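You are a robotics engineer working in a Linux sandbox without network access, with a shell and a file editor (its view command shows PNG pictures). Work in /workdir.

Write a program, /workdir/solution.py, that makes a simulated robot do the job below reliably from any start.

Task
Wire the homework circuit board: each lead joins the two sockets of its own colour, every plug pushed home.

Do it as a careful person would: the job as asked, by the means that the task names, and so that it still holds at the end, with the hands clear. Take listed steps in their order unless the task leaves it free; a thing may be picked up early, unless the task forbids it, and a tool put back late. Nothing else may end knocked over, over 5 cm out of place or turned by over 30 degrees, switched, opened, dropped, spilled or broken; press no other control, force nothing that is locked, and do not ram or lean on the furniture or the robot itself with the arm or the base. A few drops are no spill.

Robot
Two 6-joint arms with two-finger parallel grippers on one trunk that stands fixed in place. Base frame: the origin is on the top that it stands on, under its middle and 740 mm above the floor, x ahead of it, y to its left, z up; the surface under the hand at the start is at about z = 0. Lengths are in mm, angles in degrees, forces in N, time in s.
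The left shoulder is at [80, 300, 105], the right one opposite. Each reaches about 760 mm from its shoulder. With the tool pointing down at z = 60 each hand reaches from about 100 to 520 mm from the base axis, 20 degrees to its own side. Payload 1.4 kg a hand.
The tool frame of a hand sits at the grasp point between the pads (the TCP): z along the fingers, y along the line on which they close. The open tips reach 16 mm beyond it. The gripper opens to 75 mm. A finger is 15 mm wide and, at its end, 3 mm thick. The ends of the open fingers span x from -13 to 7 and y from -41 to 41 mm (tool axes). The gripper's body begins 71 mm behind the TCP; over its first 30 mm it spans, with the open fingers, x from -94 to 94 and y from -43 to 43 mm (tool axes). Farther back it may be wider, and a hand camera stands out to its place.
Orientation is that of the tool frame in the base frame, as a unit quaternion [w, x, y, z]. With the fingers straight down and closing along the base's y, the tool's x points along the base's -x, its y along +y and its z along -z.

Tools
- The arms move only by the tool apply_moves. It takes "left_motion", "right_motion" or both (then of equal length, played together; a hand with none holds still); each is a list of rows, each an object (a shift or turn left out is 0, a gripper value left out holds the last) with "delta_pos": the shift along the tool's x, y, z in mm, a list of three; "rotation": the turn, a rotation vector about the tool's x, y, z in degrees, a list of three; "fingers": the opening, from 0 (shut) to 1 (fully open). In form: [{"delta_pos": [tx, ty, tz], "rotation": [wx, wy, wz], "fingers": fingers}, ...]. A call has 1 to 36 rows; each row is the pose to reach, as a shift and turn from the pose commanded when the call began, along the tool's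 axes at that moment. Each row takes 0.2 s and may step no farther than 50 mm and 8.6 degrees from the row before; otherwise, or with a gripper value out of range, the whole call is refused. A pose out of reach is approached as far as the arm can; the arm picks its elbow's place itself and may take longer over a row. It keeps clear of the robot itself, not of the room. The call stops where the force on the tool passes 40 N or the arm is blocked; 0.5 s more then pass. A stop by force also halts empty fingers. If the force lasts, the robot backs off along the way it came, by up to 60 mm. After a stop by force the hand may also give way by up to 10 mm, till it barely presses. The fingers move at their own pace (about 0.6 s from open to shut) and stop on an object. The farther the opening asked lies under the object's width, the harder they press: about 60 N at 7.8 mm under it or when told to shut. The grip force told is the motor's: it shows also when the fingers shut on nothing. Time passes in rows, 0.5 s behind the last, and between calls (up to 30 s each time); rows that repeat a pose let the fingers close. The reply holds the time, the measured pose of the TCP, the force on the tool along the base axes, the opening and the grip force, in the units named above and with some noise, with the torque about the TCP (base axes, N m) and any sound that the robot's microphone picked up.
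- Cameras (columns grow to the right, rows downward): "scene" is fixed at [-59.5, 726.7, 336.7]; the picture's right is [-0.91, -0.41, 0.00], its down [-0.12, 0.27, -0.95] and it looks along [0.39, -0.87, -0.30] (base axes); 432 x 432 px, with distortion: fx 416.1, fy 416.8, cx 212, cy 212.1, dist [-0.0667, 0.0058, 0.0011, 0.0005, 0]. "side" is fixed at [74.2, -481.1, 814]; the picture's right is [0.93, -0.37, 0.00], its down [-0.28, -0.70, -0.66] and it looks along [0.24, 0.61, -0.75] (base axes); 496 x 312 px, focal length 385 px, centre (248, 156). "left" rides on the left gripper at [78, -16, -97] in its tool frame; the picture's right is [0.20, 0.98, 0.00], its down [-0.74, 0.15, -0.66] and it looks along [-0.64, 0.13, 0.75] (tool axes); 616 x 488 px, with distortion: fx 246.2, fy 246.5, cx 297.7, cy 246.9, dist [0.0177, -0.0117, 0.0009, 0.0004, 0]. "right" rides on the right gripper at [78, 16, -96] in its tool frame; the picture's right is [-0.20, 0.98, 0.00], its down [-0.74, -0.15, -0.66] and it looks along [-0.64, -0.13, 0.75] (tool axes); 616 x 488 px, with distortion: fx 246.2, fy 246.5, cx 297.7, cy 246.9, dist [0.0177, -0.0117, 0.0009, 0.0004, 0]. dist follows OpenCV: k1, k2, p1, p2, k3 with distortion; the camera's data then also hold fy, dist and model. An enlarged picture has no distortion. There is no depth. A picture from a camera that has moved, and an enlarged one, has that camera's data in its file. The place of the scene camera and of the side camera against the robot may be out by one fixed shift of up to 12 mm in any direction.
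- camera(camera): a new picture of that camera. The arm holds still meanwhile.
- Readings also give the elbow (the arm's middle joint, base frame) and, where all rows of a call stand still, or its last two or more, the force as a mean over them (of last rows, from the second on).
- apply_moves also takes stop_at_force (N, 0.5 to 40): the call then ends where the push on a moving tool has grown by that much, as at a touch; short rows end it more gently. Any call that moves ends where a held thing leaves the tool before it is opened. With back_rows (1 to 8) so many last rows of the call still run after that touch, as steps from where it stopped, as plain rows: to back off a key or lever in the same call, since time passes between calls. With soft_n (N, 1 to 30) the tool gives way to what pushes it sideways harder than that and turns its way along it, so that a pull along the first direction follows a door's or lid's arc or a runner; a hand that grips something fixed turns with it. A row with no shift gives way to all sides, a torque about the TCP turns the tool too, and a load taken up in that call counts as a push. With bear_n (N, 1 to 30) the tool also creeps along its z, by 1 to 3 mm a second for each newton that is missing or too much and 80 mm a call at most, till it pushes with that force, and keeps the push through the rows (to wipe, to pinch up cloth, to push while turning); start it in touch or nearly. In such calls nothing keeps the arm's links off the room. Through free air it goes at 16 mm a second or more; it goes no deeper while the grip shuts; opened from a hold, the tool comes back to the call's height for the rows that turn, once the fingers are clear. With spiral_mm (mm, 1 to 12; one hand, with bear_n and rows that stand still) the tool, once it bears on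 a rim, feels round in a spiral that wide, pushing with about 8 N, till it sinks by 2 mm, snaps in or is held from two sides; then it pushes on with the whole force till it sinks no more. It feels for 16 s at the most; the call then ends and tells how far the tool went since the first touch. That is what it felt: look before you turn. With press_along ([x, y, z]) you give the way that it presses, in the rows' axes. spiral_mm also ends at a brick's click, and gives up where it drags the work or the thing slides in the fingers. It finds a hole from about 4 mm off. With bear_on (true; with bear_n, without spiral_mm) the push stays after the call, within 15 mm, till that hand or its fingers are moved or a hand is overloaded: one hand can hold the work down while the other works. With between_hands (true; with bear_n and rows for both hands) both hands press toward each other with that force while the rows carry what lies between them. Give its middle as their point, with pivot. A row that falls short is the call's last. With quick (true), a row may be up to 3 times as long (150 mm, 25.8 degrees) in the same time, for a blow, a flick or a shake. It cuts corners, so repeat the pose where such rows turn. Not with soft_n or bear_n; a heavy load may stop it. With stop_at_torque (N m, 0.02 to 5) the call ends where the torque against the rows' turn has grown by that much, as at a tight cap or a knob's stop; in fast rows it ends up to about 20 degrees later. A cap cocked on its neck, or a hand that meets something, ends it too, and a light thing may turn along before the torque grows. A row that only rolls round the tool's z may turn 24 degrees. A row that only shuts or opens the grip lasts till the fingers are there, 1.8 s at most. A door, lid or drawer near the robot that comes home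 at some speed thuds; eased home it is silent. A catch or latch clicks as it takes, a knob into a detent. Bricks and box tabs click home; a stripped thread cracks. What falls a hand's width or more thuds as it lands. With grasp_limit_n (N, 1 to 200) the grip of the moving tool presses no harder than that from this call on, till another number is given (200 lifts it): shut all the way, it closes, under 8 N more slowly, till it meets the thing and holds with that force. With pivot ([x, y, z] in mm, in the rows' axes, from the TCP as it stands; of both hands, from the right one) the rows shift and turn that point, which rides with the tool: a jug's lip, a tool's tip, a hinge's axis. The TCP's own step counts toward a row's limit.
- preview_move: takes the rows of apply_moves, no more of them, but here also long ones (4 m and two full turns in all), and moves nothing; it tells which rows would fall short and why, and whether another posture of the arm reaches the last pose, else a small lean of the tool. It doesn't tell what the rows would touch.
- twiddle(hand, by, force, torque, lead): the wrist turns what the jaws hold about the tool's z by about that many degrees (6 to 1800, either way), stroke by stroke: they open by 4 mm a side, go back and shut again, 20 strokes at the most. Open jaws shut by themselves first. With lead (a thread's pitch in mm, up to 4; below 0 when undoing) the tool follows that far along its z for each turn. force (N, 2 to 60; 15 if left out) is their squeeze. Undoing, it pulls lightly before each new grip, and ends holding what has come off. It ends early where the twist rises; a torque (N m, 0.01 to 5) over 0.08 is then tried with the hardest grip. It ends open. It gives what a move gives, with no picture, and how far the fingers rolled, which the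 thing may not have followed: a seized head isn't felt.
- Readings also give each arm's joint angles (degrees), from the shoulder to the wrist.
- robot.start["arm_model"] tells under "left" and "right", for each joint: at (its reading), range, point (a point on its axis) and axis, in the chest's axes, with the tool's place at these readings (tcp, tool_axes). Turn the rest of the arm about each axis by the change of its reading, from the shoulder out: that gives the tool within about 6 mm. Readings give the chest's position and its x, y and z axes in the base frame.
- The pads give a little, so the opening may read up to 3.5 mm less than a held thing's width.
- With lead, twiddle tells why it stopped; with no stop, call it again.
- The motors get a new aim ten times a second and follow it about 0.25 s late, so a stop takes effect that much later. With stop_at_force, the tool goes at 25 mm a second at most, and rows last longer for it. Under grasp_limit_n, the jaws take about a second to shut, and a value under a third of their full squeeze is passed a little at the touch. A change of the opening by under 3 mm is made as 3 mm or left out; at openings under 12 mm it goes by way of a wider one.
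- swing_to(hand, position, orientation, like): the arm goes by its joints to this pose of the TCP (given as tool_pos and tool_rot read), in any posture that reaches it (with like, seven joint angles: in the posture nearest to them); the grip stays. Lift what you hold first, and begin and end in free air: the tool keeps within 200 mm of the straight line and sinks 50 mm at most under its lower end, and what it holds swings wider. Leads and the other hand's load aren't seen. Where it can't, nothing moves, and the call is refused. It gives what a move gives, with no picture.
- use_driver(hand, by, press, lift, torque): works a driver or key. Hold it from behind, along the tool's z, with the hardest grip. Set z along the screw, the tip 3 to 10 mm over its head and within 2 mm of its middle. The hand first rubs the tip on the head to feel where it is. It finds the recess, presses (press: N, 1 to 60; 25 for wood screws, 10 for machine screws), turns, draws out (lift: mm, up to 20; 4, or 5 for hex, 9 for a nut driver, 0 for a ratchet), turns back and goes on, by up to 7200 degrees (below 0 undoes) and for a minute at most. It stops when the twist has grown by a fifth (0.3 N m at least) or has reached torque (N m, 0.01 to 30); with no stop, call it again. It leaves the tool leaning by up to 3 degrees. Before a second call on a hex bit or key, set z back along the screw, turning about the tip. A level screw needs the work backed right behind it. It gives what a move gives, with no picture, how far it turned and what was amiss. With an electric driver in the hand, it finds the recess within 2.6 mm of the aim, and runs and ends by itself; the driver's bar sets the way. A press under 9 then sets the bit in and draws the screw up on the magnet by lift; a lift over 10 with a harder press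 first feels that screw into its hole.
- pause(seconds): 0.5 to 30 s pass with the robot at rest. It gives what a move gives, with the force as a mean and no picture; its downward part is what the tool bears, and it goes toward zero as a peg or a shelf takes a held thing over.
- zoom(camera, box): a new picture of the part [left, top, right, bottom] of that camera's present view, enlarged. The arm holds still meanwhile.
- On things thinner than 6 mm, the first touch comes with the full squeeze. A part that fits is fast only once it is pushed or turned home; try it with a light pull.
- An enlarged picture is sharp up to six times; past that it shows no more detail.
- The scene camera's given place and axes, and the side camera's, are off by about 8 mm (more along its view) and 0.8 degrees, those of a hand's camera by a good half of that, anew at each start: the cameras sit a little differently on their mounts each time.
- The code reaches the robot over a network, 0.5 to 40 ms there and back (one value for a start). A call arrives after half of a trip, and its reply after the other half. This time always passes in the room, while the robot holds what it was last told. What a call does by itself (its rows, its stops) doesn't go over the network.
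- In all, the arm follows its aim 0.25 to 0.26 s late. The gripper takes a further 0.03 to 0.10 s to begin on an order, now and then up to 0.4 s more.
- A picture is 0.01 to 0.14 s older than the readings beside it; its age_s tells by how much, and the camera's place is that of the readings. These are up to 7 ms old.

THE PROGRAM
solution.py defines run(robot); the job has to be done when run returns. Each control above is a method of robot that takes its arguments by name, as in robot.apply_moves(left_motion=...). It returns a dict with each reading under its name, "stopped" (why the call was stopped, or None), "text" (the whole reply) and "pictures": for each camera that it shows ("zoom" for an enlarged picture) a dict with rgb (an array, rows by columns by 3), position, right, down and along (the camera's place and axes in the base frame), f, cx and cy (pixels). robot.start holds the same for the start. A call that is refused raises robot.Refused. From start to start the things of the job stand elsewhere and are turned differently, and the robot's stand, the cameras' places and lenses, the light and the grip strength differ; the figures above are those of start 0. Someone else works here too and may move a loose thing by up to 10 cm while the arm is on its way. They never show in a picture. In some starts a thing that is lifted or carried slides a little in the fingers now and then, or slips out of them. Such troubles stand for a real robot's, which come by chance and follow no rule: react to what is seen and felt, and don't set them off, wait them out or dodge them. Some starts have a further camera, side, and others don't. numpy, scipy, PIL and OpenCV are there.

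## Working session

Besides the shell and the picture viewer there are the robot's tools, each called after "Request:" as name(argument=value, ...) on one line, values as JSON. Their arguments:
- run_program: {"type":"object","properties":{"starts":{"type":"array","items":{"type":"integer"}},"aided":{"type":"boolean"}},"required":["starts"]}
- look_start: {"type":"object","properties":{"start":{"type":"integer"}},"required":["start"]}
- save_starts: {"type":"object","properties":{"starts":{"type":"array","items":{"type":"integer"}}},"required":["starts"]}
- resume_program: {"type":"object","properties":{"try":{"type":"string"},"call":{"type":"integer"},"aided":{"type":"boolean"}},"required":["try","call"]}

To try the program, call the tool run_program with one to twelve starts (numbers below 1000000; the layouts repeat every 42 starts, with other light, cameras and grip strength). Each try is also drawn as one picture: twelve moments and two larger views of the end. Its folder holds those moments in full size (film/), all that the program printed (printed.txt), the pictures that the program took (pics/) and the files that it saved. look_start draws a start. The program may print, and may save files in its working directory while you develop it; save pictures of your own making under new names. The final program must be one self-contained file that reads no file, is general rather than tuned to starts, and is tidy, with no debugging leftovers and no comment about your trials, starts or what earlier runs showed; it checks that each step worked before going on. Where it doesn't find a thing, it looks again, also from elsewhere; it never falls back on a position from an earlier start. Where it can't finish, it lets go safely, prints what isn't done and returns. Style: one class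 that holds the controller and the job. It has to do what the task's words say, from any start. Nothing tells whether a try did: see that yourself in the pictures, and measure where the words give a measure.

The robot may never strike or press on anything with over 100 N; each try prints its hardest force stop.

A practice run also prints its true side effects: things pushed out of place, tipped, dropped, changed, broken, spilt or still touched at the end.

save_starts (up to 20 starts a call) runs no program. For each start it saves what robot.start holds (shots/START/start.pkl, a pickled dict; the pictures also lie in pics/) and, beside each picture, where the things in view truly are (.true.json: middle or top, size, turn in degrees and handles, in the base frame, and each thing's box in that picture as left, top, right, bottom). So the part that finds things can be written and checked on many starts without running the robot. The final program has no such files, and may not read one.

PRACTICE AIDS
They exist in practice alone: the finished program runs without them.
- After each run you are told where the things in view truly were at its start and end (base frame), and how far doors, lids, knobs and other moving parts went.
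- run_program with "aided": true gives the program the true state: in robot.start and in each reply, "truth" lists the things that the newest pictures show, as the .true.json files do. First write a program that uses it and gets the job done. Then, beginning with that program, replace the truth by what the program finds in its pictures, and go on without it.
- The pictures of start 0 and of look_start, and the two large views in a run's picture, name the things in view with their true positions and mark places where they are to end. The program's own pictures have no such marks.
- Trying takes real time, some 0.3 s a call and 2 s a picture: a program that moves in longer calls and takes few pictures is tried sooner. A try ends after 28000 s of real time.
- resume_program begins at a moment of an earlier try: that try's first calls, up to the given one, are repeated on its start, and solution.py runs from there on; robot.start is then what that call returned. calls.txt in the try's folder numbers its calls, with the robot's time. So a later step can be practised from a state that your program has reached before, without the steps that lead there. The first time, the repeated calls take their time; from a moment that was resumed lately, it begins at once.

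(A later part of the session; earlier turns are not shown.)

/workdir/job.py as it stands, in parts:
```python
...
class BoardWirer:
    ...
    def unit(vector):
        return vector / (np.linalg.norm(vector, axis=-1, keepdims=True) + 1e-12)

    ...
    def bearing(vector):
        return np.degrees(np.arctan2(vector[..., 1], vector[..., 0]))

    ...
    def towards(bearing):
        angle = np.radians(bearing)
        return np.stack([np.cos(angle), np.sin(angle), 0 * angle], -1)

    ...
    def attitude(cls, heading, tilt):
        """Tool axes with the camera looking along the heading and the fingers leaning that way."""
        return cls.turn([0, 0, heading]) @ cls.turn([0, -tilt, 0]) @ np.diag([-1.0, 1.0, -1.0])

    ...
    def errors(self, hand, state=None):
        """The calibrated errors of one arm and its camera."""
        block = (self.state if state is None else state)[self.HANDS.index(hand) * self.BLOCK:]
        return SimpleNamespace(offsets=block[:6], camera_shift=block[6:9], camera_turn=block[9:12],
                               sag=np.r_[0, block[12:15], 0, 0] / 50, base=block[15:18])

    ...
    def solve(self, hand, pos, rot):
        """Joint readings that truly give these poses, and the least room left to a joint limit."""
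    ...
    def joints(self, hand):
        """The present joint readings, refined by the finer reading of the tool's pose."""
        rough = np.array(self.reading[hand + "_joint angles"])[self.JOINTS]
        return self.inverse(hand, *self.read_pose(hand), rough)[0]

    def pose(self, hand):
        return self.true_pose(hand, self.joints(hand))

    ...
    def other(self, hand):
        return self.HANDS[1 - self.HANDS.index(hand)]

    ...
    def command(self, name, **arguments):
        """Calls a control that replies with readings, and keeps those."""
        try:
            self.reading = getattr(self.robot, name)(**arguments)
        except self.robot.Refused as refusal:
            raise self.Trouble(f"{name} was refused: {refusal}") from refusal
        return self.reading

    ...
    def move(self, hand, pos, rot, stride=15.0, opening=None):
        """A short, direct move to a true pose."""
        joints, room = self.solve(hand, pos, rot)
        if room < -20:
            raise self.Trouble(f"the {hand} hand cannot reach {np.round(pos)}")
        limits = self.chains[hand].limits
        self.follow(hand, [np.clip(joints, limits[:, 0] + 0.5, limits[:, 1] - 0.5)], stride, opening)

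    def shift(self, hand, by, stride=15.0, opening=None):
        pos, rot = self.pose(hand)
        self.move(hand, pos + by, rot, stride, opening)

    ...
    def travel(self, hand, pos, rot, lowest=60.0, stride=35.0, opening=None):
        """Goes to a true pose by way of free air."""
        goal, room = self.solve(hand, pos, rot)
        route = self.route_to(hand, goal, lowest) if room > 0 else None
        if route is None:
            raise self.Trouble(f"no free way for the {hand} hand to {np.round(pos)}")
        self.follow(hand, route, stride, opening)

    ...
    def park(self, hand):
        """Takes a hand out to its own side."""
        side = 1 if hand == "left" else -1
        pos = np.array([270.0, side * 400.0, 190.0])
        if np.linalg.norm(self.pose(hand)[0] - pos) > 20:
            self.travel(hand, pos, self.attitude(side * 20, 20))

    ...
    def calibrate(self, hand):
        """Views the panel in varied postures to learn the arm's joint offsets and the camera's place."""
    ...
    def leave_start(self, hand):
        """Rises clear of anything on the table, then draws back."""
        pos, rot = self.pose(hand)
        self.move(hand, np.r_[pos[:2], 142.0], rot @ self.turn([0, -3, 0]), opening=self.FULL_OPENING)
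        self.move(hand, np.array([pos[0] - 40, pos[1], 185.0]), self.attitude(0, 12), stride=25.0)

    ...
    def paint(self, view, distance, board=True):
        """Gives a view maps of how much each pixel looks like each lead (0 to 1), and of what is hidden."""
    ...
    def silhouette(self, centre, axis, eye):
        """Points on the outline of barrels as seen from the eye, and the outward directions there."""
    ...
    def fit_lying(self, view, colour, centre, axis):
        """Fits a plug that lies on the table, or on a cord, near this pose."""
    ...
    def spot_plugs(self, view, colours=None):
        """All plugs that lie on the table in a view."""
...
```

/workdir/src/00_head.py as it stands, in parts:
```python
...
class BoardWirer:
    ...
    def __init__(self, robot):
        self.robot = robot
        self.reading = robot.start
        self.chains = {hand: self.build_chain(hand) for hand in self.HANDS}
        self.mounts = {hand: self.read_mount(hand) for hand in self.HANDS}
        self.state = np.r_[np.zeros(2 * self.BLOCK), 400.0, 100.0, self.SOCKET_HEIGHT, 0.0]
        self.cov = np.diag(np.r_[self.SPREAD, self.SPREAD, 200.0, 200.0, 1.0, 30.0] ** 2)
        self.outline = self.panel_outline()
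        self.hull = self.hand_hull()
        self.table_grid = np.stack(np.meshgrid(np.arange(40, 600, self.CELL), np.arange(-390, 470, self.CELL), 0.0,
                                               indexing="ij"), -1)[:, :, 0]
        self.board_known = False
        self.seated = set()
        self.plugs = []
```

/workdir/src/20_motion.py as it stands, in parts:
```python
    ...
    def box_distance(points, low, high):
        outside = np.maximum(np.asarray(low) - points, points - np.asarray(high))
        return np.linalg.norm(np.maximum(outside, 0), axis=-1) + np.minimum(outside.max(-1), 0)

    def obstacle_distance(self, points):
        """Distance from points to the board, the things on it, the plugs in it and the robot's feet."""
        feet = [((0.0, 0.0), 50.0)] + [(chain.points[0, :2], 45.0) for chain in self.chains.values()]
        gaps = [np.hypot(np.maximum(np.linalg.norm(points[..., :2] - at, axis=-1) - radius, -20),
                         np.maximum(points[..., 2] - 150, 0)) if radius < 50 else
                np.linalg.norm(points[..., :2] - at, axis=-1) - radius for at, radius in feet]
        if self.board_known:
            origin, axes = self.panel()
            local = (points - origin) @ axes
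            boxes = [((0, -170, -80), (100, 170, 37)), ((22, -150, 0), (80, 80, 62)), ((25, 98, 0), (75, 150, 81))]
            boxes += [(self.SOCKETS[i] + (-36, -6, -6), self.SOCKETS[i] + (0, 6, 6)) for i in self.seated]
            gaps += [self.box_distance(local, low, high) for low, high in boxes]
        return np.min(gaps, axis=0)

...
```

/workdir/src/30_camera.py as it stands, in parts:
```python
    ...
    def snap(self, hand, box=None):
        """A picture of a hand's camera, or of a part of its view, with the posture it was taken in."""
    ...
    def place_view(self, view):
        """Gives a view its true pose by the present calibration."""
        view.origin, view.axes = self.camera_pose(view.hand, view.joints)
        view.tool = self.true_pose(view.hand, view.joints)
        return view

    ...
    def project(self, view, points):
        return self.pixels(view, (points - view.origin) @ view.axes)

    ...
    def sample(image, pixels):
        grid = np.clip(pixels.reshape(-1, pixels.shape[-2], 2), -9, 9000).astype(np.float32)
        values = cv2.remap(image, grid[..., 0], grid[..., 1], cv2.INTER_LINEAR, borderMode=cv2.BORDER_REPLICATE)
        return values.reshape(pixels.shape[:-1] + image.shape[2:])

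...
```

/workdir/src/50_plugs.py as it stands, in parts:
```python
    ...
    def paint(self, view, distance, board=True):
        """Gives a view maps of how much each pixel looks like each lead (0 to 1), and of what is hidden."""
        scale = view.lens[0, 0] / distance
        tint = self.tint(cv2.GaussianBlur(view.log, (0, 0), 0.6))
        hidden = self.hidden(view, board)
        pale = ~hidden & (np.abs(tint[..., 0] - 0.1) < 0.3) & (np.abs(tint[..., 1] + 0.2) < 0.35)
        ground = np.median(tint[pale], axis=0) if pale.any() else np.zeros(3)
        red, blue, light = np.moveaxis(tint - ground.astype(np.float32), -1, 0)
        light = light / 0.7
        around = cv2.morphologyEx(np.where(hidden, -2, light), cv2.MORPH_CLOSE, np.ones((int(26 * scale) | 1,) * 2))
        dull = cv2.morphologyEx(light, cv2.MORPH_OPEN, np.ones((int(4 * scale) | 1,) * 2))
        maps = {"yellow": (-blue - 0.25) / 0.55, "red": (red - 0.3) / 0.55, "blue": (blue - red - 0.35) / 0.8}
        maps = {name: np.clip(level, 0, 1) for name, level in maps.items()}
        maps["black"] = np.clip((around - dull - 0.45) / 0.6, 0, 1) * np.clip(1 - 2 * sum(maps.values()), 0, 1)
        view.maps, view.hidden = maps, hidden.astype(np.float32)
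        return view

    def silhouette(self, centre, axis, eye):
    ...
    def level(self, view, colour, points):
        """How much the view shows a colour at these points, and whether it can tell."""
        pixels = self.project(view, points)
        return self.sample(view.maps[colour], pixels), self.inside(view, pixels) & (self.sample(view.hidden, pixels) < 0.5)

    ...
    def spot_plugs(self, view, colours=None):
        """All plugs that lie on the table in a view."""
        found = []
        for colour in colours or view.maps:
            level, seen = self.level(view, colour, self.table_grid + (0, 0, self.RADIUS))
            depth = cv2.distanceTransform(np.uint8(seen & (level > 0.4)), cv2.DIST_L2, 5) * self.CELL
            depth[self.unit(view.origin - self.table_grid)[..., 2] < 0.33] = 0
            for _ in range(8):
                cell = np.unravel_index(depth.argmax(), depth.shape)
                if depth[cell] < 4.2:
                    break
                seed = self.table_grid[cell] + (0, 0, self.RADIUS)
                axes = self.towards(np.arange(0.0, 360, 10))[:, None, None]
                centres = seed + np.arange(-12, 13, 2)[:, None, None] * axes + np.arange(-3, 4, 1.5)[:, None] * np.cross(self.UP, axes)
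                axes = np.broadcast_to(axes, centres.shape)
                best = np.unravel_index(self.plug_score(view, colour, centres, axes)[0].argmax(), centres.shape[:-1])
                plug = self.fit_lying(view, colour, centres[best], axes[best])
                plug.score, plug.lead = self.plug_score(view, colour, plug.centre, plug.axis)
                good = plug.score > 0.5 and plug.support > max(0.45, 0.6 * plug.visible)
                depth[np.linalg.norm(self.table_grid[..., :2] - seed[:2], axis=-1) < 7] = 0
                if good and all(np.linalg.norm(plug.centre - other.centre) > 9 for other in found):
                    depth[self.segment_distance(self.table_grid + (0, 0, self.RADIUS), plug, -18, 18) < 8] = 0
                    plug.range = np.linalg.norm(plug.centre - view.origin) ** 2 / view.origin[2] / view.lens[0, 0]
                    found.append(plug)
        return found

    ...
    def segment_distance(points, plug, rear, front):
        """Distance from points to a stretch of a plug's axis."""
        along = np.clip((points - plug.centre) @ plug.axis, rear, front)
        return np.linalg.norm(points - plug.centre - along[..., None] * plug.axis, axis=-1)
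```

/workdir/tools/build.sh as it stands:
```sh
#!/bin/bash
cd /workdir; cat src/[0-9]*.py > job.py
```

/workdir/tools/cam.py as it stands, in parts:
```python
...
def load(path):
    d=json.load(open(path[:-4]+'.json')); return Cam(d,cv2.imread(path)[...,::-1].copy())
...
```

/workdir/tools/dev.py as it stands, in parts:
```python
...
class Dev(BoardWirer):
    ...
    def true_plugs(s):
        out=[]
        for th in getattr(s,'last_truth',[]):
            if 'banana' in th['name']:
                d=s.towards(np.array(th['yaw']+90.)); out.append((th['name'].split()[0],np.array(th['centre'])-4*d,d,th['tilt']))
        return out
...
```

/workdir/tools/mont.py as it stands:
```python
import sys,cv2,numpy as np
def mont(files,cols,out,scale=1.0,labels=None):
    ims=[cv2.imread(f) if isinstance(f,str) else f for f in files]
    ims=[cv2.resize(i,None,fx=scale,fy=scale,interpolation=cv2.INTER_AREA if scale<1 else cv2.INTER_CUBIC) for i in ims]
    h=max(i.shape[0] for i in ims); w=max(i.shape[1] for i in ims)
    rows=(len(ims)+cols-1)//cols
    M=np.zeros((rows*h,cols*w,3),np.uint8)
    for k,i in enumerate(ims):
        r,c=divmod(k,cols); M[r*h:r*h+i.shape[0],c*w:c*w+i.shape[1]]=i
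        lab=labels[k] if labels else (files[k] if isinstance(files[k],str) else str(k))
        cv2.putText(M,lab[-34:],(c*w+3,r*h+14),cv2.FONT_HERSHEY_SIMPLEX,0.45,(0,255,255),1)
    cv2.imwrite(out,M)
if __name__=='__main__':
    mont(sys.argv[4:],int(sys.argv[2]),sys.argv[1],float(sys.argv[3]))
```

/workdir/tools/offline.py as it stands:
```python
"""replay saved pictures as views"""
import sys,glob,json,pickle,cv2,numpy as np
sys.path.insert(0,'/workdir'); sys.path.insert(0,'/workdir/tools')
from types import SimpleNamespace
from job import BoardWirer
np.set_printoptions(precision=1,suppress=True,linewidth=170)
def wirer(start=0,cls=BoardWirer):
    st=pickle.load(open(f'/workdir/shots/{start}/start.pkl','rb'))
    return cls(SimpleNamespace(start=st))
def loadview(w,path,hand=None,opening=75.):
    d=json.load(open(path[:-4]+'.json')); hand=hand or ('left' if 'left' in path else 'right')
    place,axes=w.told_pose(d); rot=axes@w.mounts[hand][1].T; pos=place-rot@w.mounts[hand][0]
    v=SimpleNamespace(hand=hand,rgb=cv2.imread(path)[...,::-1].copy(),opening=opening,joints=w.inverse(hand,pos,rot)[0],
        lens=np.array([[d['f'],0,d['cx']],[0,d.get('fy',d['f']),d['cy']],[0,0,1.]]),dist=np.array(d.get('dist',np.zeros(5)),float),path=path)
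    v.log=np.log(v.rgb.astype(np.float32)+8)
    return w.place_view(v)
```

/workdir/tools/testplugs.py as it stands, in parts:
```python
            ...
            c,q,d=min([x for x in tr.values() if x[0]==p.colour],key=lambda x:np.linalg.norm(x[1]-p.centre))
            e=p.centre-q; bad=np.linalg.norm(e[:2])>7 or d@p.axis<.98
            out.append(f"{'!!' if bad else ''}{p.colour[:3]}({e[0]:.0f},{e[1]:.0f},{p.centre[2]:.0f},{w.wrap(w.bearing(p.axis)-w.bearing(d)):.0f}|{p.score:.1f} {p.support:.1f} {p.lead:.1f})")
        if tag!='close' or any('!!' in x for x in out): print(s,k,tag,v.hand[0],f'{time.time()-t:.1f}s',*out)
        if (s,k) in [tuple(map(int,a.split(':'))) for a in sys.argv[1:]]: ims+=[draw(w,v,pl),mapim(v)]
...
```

View /workdir/viz/m.png

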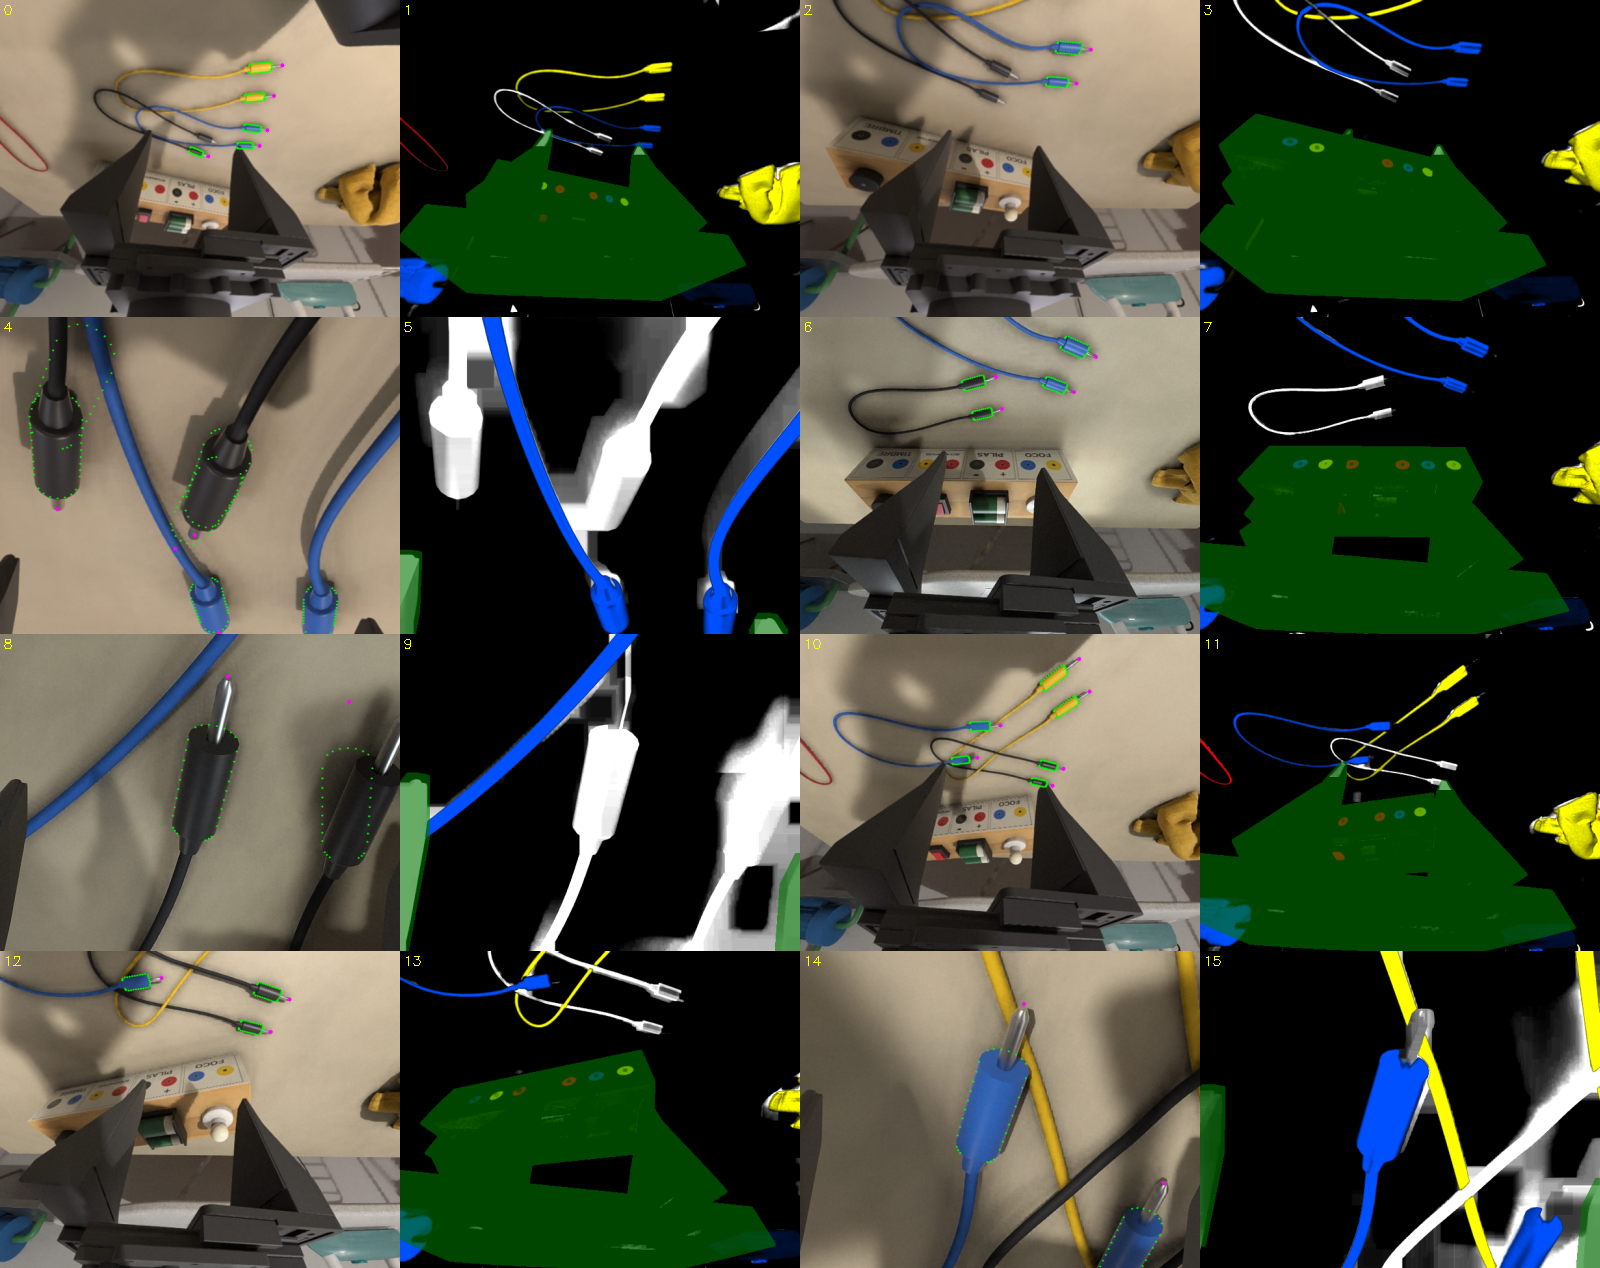

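```bash
cd /workdir && cat > tools/blackstat.py <<'E'
import sys,time; sys.path.insert(0,'/workdir/tools')
from offline import *
from mont import mont
ims=[]
for s in (1,5,6,12,17,27):
    w=wirer(s); w.state,w.cov,tp,log=pickle.load(open(f'/workdir/runs/009_start{s}/log.pkl','rb')); w.board_known=True
    for h in w.HANDS: e=w.errors(h); e.camera_shift[:]=e.camera_shift@w.mounts[h][1]
    H=np.zeros((2,100,125))
    for k,(tag,v,_) in enumerate(log):
        if tag!='zoom': continue
        v.log=np.log(v.rgb.astype(np.float32)+8); w.place_view(v); w.paint(v,v.origin[2])
        pl=[p for p in w.spot_plugs(v,['black']) if p.score>0.85]
        L=cv2.GaussianBlur(v.log,(0,0),2); sc=v.lens[0,0]/v.origin[2]
        around=cv2.morphologyEx(L[...,0],cv2.MORPH_CLOSE,np.ones((int(26*sc)|1,)*2))
        dark=around-L[...,0]; ch=L[...,2]-L[...,0]; col=cv2.dilate(v.maps['red']+v.maps['blue']+v.maps['yellow']+v.hidden,np.ones((9,9)))>0.1
        ch=ch-np.median(ch[~col])
        inside=np.zeros(dark.shape,np.uint8)
        for p in pl: cv2.fillConvexPoly(inside,cv2.convexHull(np.int32(w.project(v,w.silhouette(p.centre,p.axis,v.origin)[0]))),1)
        inside=cv2.erode(inside,np.ones((5,5)))>0
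        rng=[[-.3,.7],[0,2.5]]
        H[0]+=np.histogram2d(ch[inside],dark[inside],(100,125),rng)[0]
        if v.guess[0] in('red',) or (v.guess[0]=='yellow' and s!=17): H[1]+=np.histogram2d(ch[~col],dark[~col],(100,125),rng)[0]
    im=np.zeros((100,125,3),np.uint8); im[...,2]=np.clip(np.log1p(H[0])*45,0,255); im[...,1]=np.clip(np.log1p(H[1])*35,0,255)
    im=cv2.resize(im[::-1],None,fx=4,fy=4,interpolation=0)
    for x in range(0,500,100): im[:,x]=90
    for y in range(0,400,40): im[y]=60
    im[280]=200
    ims.append(im)
mont(ims,3,'/workdir/viz/m.png')
E
python3 tools/blackstat.py
```

```text
(no output)
```

View /workdir/viz/m.png

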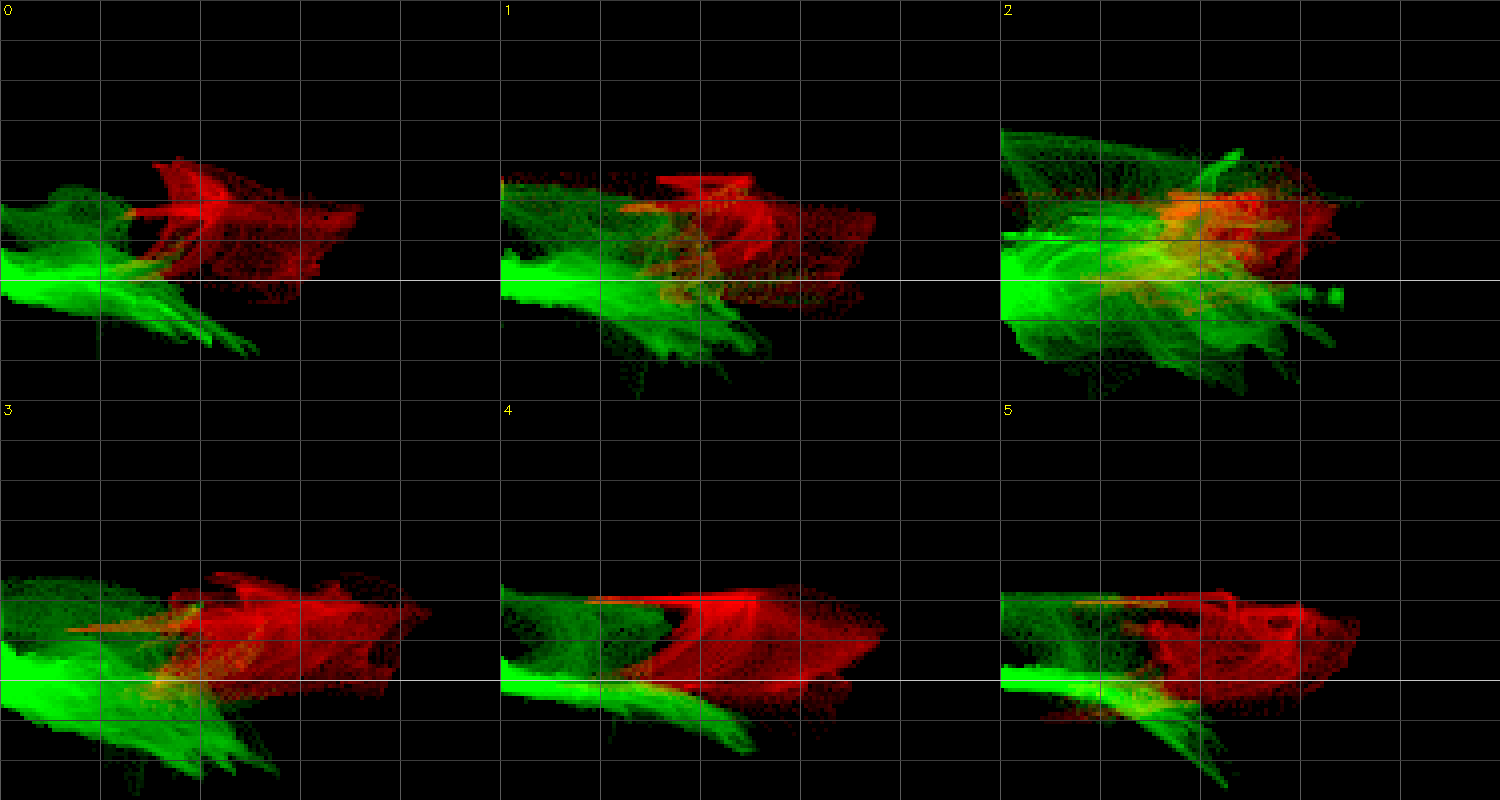

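```bash
cd /workdir && python3 - <<'E'
p='/workdir/src/50_plugs.py'; s=open(p).read()
old=s[s.index('        scale = view.lens[0, 0] / distance'):s.index('        view.maps, view.hidden')]
new='''        scale = view.lens[0, 0] / distance
        log = cv2.GaussianBlur(view.log, (0, 0), 0.5 + 0.12 * scale)
        tint, hidden, window = self.tint(log)[..., :2], self.hidden(view, board), (int(26 * scale) | 1,) * 2
        dark = cv2.morphologyEx(np.where(hidden, 0, log[..., 0]), cv2.MORPH_CLOSE, np.ones(window)) - log[..., 0]
        pale = ~hidden & (np.abs(tint - (0.1, -0.2)) < 0.3).all(-1) & (dark < 0.4)
        weight = pale.astype(np.float32)[..., None] + np.zeros(2, np.float32)
        usual = np.median(tint[pale], axis=0) if pale.any() else np.zeros(2, np.float32)
        ground = (cv2.blur(tint * weight, window) + 0.05 * usual) / (cv2.blur(weight, window) + 0.05)
        red, blue = np.moveaxis(tint - ground, -1, 0)
        maps = {"yellow": (-blue - 0.25) / 0.55, "red": (red - 0.3) / 0.55, "blue": (blue - red - 0.4) / 0.8}
        maps = {name: np.clip(level, 0, 1) for name, level in maps.items()}
        # Black plastic is greyer than a shadow on the table, as well as darker.
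        black = np.minimum((dark + 4 * np.minimum(blue - red, 0.25) - 0.55) / 0.9, (dark - 0.15) / 0.4)
        maps["black"] = np.clip(black, 0, 1) * np.clip(1 - 3 * sum(maps.values()), 0, 1)
'''
s=s.replace(old,new); open(p,'w').write(s)
p='/workdir/tools/testplugs.py'; s=open(p).read()
s=s.replace("bad=np.linalg.norm(e[:2])>7 or d@p.axis<.98","ray=w.unit(p.centre-v.origin); bad=np.linalg.norm(e-ray*(e@ray))>6 or d@p.axis<.98")
s=s.replace("        if tag!='close' or any('!!' in x for x in out): print(s,k,tag,v.hand[0],f'{time.time()-t:.1f}s',*out)",
"""        miss=[c for c,q,d in tr.values() if w.level(v,c,q+np.outer([-20,0,20],d))[1].all() and w.unit(v.origin-q)[2]>.45 and not any(p.colour==c and np.linalg.norm(p.centre-q)<16 for p in pl)]
        if miss or any('!!' in x for x in out): print(s,k,tag,v.hand[0],*[x for x in out if '!!' in x],'MISS' if miss else '',*miss)""")
open(p,'w').write(s)
E
tools/build.sh; python3 tools/testplugs.py 1:1 1:15 5:19 6:7 6:0 12:23 12:2 27:2
```

```text
1 0 survey l !!bla(-2,-1,6,175|0.7 0.7 0.5) 
1 2 survey r MISS black
1 6 close l MISS black
1 8 close l !!yel(-11,10,6,-3|1.1 1.0 1.0) !!bla(-219,94,6,-155|0.6 0.5 0.5) 
1 14 close l !!yel(-7,14,6,-0|1.1 1.0 0.7) 
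1 18 close l !!yel(-8,15,6,-1|1.2 1.0 0.8) !!yel(-7,5,6,-179|0.6 0.7 -0.2) 
5 2 survey r !!bla(-36,-565,6,-108|0.8 0.6 0.9) !!bla(-0,-5,6,175|0.8 0.8 0.1) !!bla(-75,-567,6,76|0.9 0.8 0.9) !!bla(-36,-546,6,-109|0.7 0.6 0.7) 
5 3 survey r !!yel(279,-586,6,-5|0.6 0.6 0.6) 
5 4 close l !!bla(-204,50,6,164|0.7 0.7 0.5) !!bla(-213,39,6,-102|0.6 0.7 0.1) 
5 6 close r !!bla(-204,41,6,164|0.7 0.6 0.2) 
5 10 close l !!bla(-202,128,6,166|0.6 0.5 0.4) 
5 16 close l !!red(-9,0,6,-1|1.3 1.0 1.0) !!red(-8,1,6,-1|1.3 1.0 1.0) 
5 17 zoom l !!red(-10,0,7,-1|1.3 1.0 1.0) !!red(-9,1,6,-1|1.3 1.0 1.0) 
5 21 zoom r !!bla(-0,-8,6,178|0.8 0.7 0.3) 
6 0 survey l MISS yellow yellow black black
6 2 survey r !!blu(-3,-0,6,-175|0.5 0.5 0.1) 
6 5 zoom l !!bla(-162,16,6,-0|0.7 0.7 0.4) 
6 6 close r !!yel(-2,10,6,-1|0.8 0.8 0.4) 
6 7 zoom r !!yel(-1,10,7,1|1.1 1.0 0.4) !!yel(-2,11,7,-1|1.1 1.0 0.6) !!bla(-162,10,6,4|0.7 0.7 0.5) 
6 8 close l MISS yellow
6 9 zoom l !!bla(-122,17,6,-0|0.6 0.7 0.5) 
6 10 close l !!bla(-205,51,6,172|0.6 0.5 0.4) MISS yellow
6 11 zoom l !!bla(-50,-10,6,-5|0.5 0.7 0.4) 
6 13 zoom r !!bla(-50,-23,6,-1|0.7 0.7 0.6) 
6 14 close l MISS yellow
6 15 zoom l !!bla(-48,-16,6,-4|0.7 0.7 0.4) 
12 0 survey l !!bla(-23,-98,6,-7|0.7 0.6 0.7) 
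12 2 survey r !!bla(-39,-629,6,-81|0.9 0.6 1.0) !!bla(-77,-629,6,92|1.0 0.9 1.0) 
12 4 close l !!bla(-24,-79,6,-10|0.7 0.7 0.5) 
12 6 close r !!bla(-202,-18,6,178|0.8 0.6 0.6) 
12 10 close l !!bla(-201,-25,6,178|0.7 0.6 0.7) !!bla(-238,-33,6,89|0.7 0.6 0.6) 
12 12 close r !!yel(-6,7,7,-4|0.9 0.9 0.4) 
12 20 close l MISS black
12 22 close r !!yel(-8,8,7,-4|1.0 1.0 0.8) 
12 23 zoom r !!bla(-2,-15,6,-176|0.7 0.6 0.5) 
17 2 survey r !!bla(-86,-654,6,104|0.8 0.6 0.9) !!bla(-49,-646,6,-74|0.7 0.6 0.8) 
17 3 survey r !!bla(47,-662,6,-75|0.8 0.6 0.7) 
17 4 close r MISS black
17 5 zoom r !!bla(-205,5,6,-165|0.6 0.5 0.3) !!bla(-207,47,6,15|0.6 0.5 0.4) 
17 9 zoom r !!blu(-3,14,6,-4|1.1 0.9 0.8) 
17 14 close r !!bla(-161,-660,6,-122|0.6 0.5 0.4) 
17 16 close l !!bla(-187,-667,6,-76|0.8 0.6 0.7) 
27 2 survey r !!blu(-3,-4,6,177|0.6 0.7 0.1) 
27 4 close l !!blu(-5,1,6,-17|0.6 0.5 0.4) 
27 8 close l !!bla(-253,-49,6,-177|0.7 0.5 0.4) 
27 10 close r !!bla(-260,-49,6,-179|0.6 0.5 0.3) 
27 11 zoom r !!bla(-4,-5,6,179|0.8 0.7 0.2) 
27 12 close l MISS black
27 18 close l MISS black black
```

View /workdir/viz/m.png

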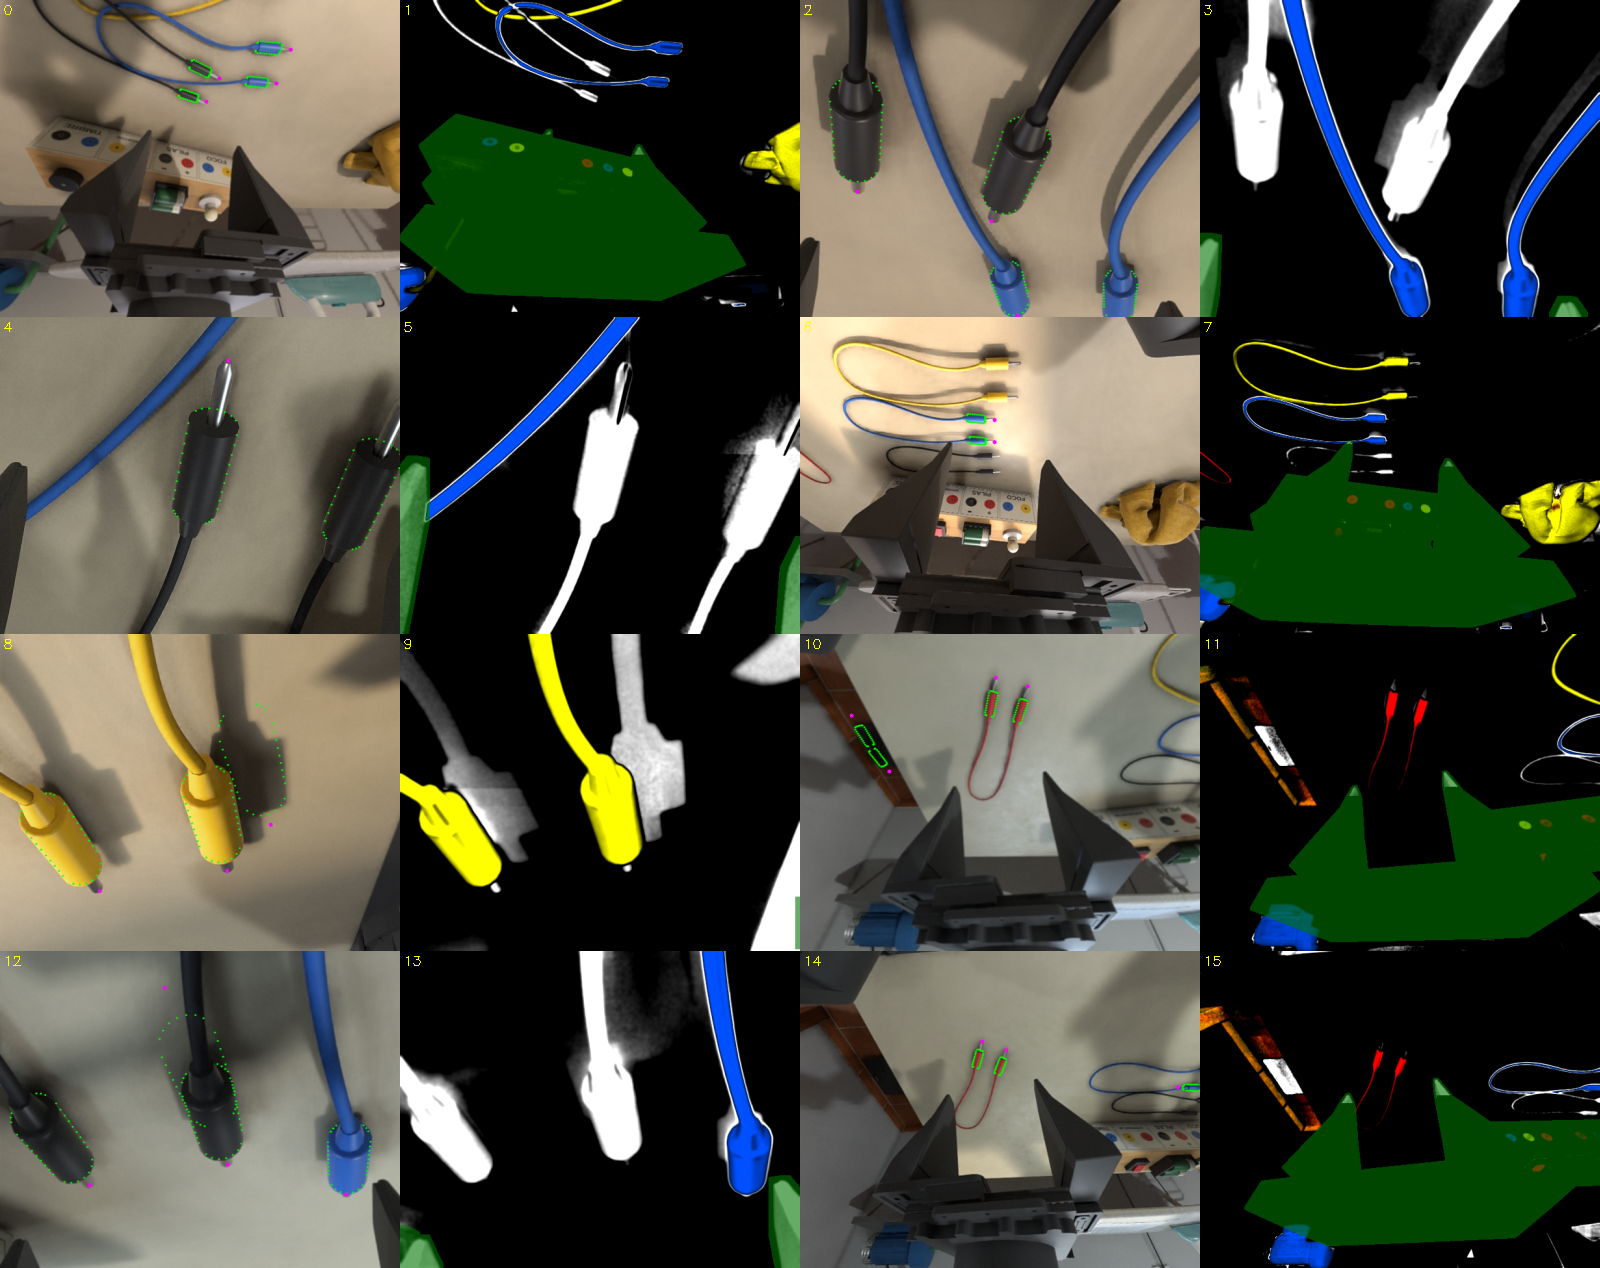

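```bash
cd /workdir && python3 - <<'E'
p='/workdir/src/50_plugs.py'; s=open(p).read()
s=s.replace('''        maps = {"yellow": (-blue - 0.25) / 0.55,''','''        maps = {"yellow": (-blue - 0.18) / 0.5,''')
s=s.replace('''        maps["black"] = np.clip(black, 0, 1) * np.clip(1 - 3 * sum(maps.values()), 0, 1)
        view.maps, view.hidden = maps, hidden.astype(np.float32)
''','''        coloured = cv2.dilate(sum(maps.values()), np.ones((2 * int(1 + 0.3 * scale) + 1,) * 2))
        maps["black"] = np.clip(black, 0, 1) * np.clip(1.3 - 3 * coloured, 0, 1)
        glint = cv2.getStructuringElement(cv2.MORPH_ELLIPSE, (int(3.5 * scale) | 1,) * 2)
        view.maps = {name: cv2.morphologyEx(level, cv2.MORPH_CLOSE, glint) for name, level in maps.items()}
        view.hidden, view.pale = hidden.astype(np.float32), pale.astype(np.float32)
''')
s=s.replace('''            depth[self.unit(view.origin - self.table_grid)[..., 2] < 0.33] = 0
''','''            depth[unfit] = 0
''').replace('''        found = []
        for colour in colours or view.maps:
''','''        found = []
        unfit = (self.unit(view.origin - self.table_grid)[..., 2] < 0.33) | (self.foot_distance(self.table_grid) < 12)
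        for colour in colours or view.maps:
''').replace("if depth[cell] < 4.2:","if depth[cell] < 4.0:")
s=s.replace('''                good = plug.score > 0.5 and plug.support > max(0.45, 0.6 * plug.visible)
''','''                ring = self.project(view, plug.centre + 24 * self.towards(np.arange(0.0, 360, 15)))
                good = (plug.score > 0.5 and plug.support > max(0.45, 0.6 * plug.visible)
                        and self.sample(view.pale + 0.5 * view.hidden, ring).mean() > 0.3)
''').replace('''all(np.linalg.norm(plug.centre - other.centre) > 9 for other in found)''','''all(self.segment_distance(plug.centre, other, -14, 14) > 9 for other in found)''')
open(p,'w').write(s)
p='/workdir/src/20_motion.py'; s=open(p).read()
old=s[s.index('    def obstacle_distance('):s.index('        if self.board_known:')]
new='''    def foot_distance(self, points):
        """Distance from points to the pole in the robot's middle and to the feet of its arms."""
        gaps = [self.box_distance(points, (-45, -45, -50), (45, 45, 900))]
        for chain in self.chains.values():
            foot = chain.points[0] * (1, 1, 0)
            gaps.append(self.box_distance(points, foot - (60, 45, 50), foot + (45, 45, 150)))
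        return np.min(gaps, axis=0)

    def obstacle_distance(self, points):
        """Distance from points to the board, the things on it, the plugs in it and the robot's feet."""
        gaps = [self.foot_distance(points)]
'''
s=s.replace(old,new); open(p,'w').write(s)
E
tools/build.sh; python3 tools/testplugs.py | grep -v close; python3 - <<'E'
import sys; sys.path.insert(0,'/workdir/tools')
from offline import *
from mont import mont
ims=[]
for s in (1,12):
    w=wirer(s); w.state,w.cov,tp,log=pickle.load(open(f'/workdir/runs/009_start{s}/log.pkl','rb')); w.board_known=True
    for h in w.HANDS: e=w.errors(h); e.camera_shift[:]=e.camera_shift@w.mounts[h][1]
    for k in (0,2):
        v=w.place_view(log[k][1]); G=w.table_grid; u=w.project(v,G); im=w.sample(v.rgb,u)*(w.inside(v,u))[...,None]
        im=np.uint8(im[...,::-1]).copy(); im[(np.abs(w.foot_distance(G))<1)]=(0,0,255); im[np.abs((G[...,1]+1)%100)<1.5]=(0,255,0); im[np.abs((G[...,0]+1)%100)<1.5]=(0,255,0)
        ims.append(im[::-1,::-1])
mont(ims,2,'/workdir/viz/m.png',1.1)
E
```

```text
1 0 survey l !!bla(-3,-1,6,171|0.6 0.6 0.4) 
1 2 survey r !!yel(166,-659,6,-9|0.6 0.6 0.6) MISS black
1 3 survey r !!yel(260,-657,6,-7|0.6 0.6 0.7) 
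5 2 survey r !!bla(-36,-546,6,-109|0.6 0.6 0.7) 
5 3 survey r !!yel(279,-586,6,-4|0.7 0.6 0.8) 
5 17 zoom l !!red(-10,0,7,-1|1.3 1.0 1.0) !!red(-8,1,7,-1|1.3 1.0 1.0) 
6 0 survey l MISS yellow yellow black black
6 2 survey r !!blu(-3,-0,6,-175|0.5 0.5 0.1) 
6 5 zoom l !!bla(-162,16,6,-0|0.8 0.7 0.5) 
6 7 zoom r !!yel(-2,11,7,-1|1.2 1.0 0.6) !!yel(-1,9,7,1|1.1 1.0 0.4) !!bla(-162,9,6,3|0.7 0.7 0.4) !!bla(-123,24,6,1|0.5 0.7 0.5) 
6 9 zoom l !!bla(-52,-21,6,178|0.5 0.5 0.3) !!bla(-122,17,6,0|0.7 0.7 0.5) 
6 11 zoom l !!bla(-51,-15,6,-5|0.5 0.7 0.3) 
6 13 zoom r !!bla(-51,-12,6,-2|0.7 0.6 0.9) 
6 15 zoom l !!bla(-49,-16,6,-4|0.7 0.7 0.4) 
12 0 survey l !!bla(-24,-98,6,-10|0.6 0.7 0.7) 
12 3 survey r !!bla(21,-623,6,180|0.6 0.7 0.0) 
17 2 survey r !!bla(-86,-654,6,103|0.8 0.6 0.9) 
17 9 zoom r !!yel(-4,12,6,177|0.7 0.7 -0.1) 
27 2 survey r !!blu(-3,-4,6,177|0.6 0.7 0.1) 
27 11 zoom r !!bla(-3,-3,6,179|0.8 0.7 0.2) 
```

View /workdir/viz/m.png

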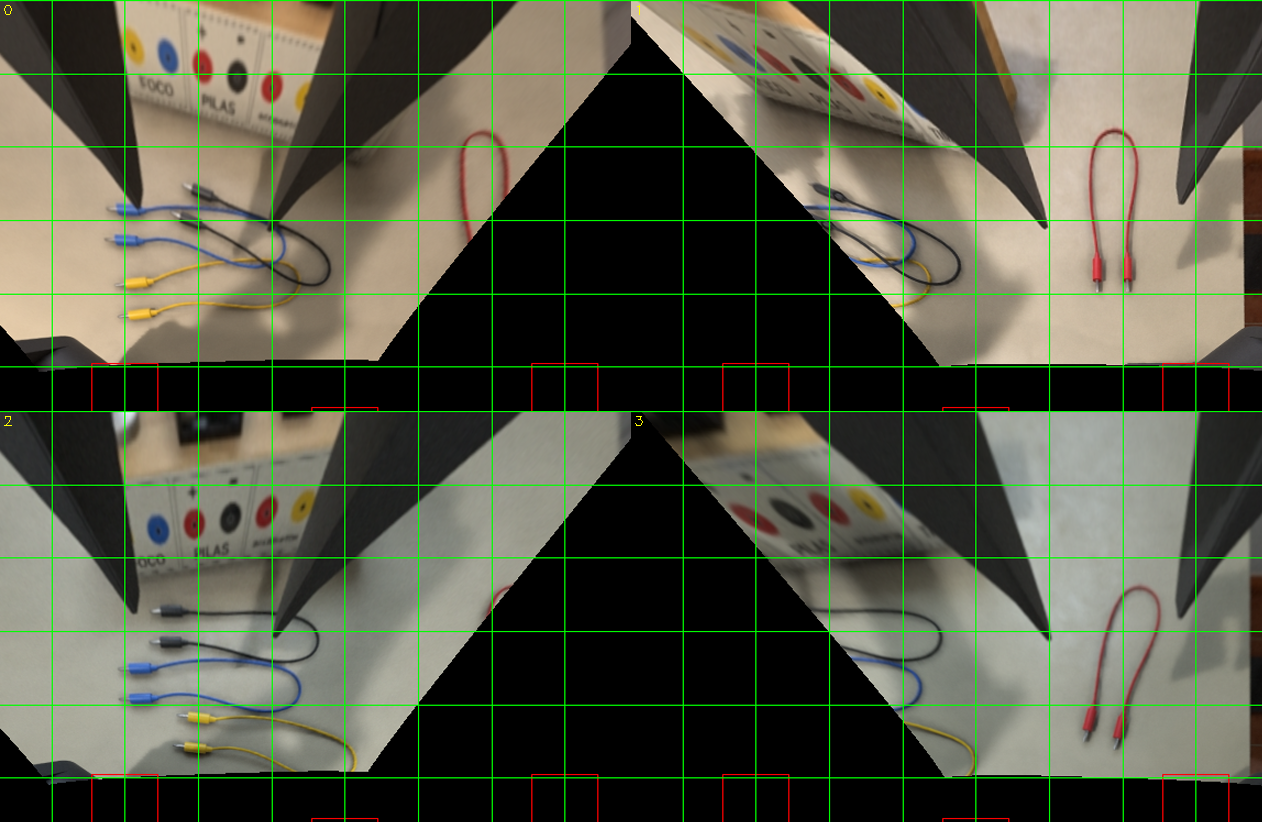

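```bash
cd /workdir && sed -i 's/np.arange(-390, 470, self.CELL)/np.arange(-345, 470, self.CELL)/' src/00_head.py && tools/build.sh && cat > solution.py <<'E'
import sys; sys.path.insert(0,'/workdir/tools')
from dev import *
from types import SimpleNamespace
class T(Dev):
    def say(s,tag,h):
        r=s.reading; p,R=s.pose(h)
        print(f'[{s.ncall}] {tag} pos',p,'w',r[h+'_width'],'grip',r[h+'_finger_force'],'F',r[h+'_ft_force'],'stop',r['stopped'],{k:v for k,v in r.items() if not k.startswith(('left_','right_','chest','text','pictures','truth','time','stopped'))})
    def grip_pose(s,c,d,tilt,flip=0):
        hd=s.bearing(d)+flip; R=s.attitude(hd,tilt); low=(s.FINGER_OUTLINE@R.T)[:,2].min()
        p=c-(2.5+.18*tilt)*s.towards(hd); p[2]=-low; return p,R
    def close_look(s,h,colour,c,d,half=32):
        v=SimpleNamespace(hand=h,joints=s.joints(h),lens=np.array([[246.2,0,297.7],[0,246.5,246.9],[0,0,1]]),dist=np.zeros(5)); s.place_view(v)
        u=s.project(v,c); dist=np.linalg.norm(c-v.origin); k=max(41,half*246/dist)
        v=s.snap(h,[u[0]-1.262*k,u[1]-k,u[0]+1.262*k,u[1]+k]); return s.paint(v,dist,board=False)
    def grasp(s,h,colour,c,d,tilt,flip=0):
        p,R=s.grip_pose(c,d,tilt,flip); s.travel(h,p+[0,0,45],R,opening=60.)
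        v=s.close_look(h,colour,c,d,45); pl=min(s.spot_plugs(v,[colour]),key=lambda q:np.linalg.norm(q.centre-c))
        print('hover',pl.centre,s.bearing(pl.axis),pl.score,pl.support)
        p,R=s.grip_pose(pl.centre,pl.axis,tilt,flip); s.move(h,p+[0,0,18],R,opening=26.); s.say('above',h)
        s.move(h,p+[0,0,5],R,stride=8); s.say('5 above',h); print('want',p)
        r=s.command('apply_moves',**{h+'_motion':[{}]*6},bear_n=4,press_along=(R.T@[0,0,-1]).tolist()); s.say('bear',h); print(r['text'][:300])
        v=s.close_look(h,colour,pl.centre,pl.axis); q=s.fit_lying(v,colour,pl.centre,pl.axis); P,Q=v.tool
        print('touch',q.centre,s.bearing(q.axis),q.support,'in tool',(q.centre-P)@Q,q.axis@Q*100)
        s.command('apply_moves',**{h+'_motion':[{'fingers':0}]*3}); s.say('closed',h)
        s.close_look(h,colour,pl.centre,pl.axis)
        P,Q=s.pose(h); held=((q.centre-P)@Q*[1,0,1],s.unit(q.axis@Q*[1,0,1]))
        s.shift(h,[0,0,40.]); s.say('lifted',h); P,Q=s.pose(h)
        s.close_look(h,colour,P+Q@held[0],Q@held[1]); print('truth',[(a,b,s.bearing(c),t) for a,b,c,t in s.true_plugs() if a==colour])
        return held
def run(robot):
    w=T(robot)
    try:
        for h in w.HANDS: w.leave_start(h)
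        w.park('right'); w.calibrate('left'); h='left'
        w.travel(h,np.array([300,200,160.]),w.attitude(-10,4)); v=w.snap(h); pl=w.spot_plugs(w.paint(v,v.origin[2]),['black'])
        a=max(pl,key=lambda p:p.centre[0]*(p.score>.7)); print(a.centre,a.axis)
        held=w.grasp(h,'black',a.centre,a.axis,5,180)
        c=np.array([330,330,6.]); d=w.towards(np.array(-10.)); p,R=w.grip_pose(c,d,5,180)
        print('room',w.solve(h,p,R)[1])
        for hd in (-10,10,30,-30,-50):
            d=w.towards(np.array(hd*1.)); p,R=w.grip_pose(c,d,5,180); print(hd,w.solve(h,p,R))
    except Exception: traceback.print_exc(file=sys.stdout)
E
python3 - <<'E'
import sys; sys.path.insert(0,'/workdir/tools')
from offline import *
w=wirer(0)
for hand in ('left',):
  for tilt in (0,35):
    print('tilt',tilt)
    for (x,y) in ((150,210),(250,210),(350,210),(250,300),(350,300),(200,380),(300,380),(250,50),(350,50),(300,-50)):
        hd=np.arange(-180,180,5.); rot=np.array([w.attitude(a,tilt) for a in hd]); pos=np.zeros((len(hd),3))+[x,y,16]
        q,room=w.solve(hand,pos,rot); ok=hd[room>6]; print((x,y),''.join('#' if r>6 else '.' for r in room),ok.min() if len(ok) else '',ok.max() if len(ok) else '')
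E
```

```text
tilt 0
(150, 210) .............#############################.............................. -115.0 25.0
(250, 210) .......#################################################................ -145.0 95.0
(350, 210) .........################################################............... -135.0 100.0
(250, 300) ............#################################################........... -120.0 120.0
(350, 300) ............#################################################........... -120.0 120.0
(200, 380) ...................###############################################...... -85.0 145.0
(300, 380) ................################################################........ -100.0 135.0
(250, 50) ..################################################...................... -170.0 65.0
(350, 50) .....###############################################.................... -155.0 75.0
(300, -50) ..###############################################....................... -170.0 60.0
tilt 35
(150, 210) ........................................................................  
(250, 210) .............#########...................#########...................... -115.0 65.0
(350, 210) ..............#######################################................... -110.0 80.0
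(250, 300) ..................#######.......................#######................. -90.0 90.0
(350, 300) .................#######################################................ -95.0 95.0
(200, 380) .........................####...........................####............ -55.0 115.0
(300, 380) .....................##############..........##############............. -75.0 110.0
(250, 50) ......########################################.......................... -150.0 45.0
(350, 50) ........########################################........................ -140.0 55.0
(300, -50) .....#########################################.......................... -155.0 45.0
```

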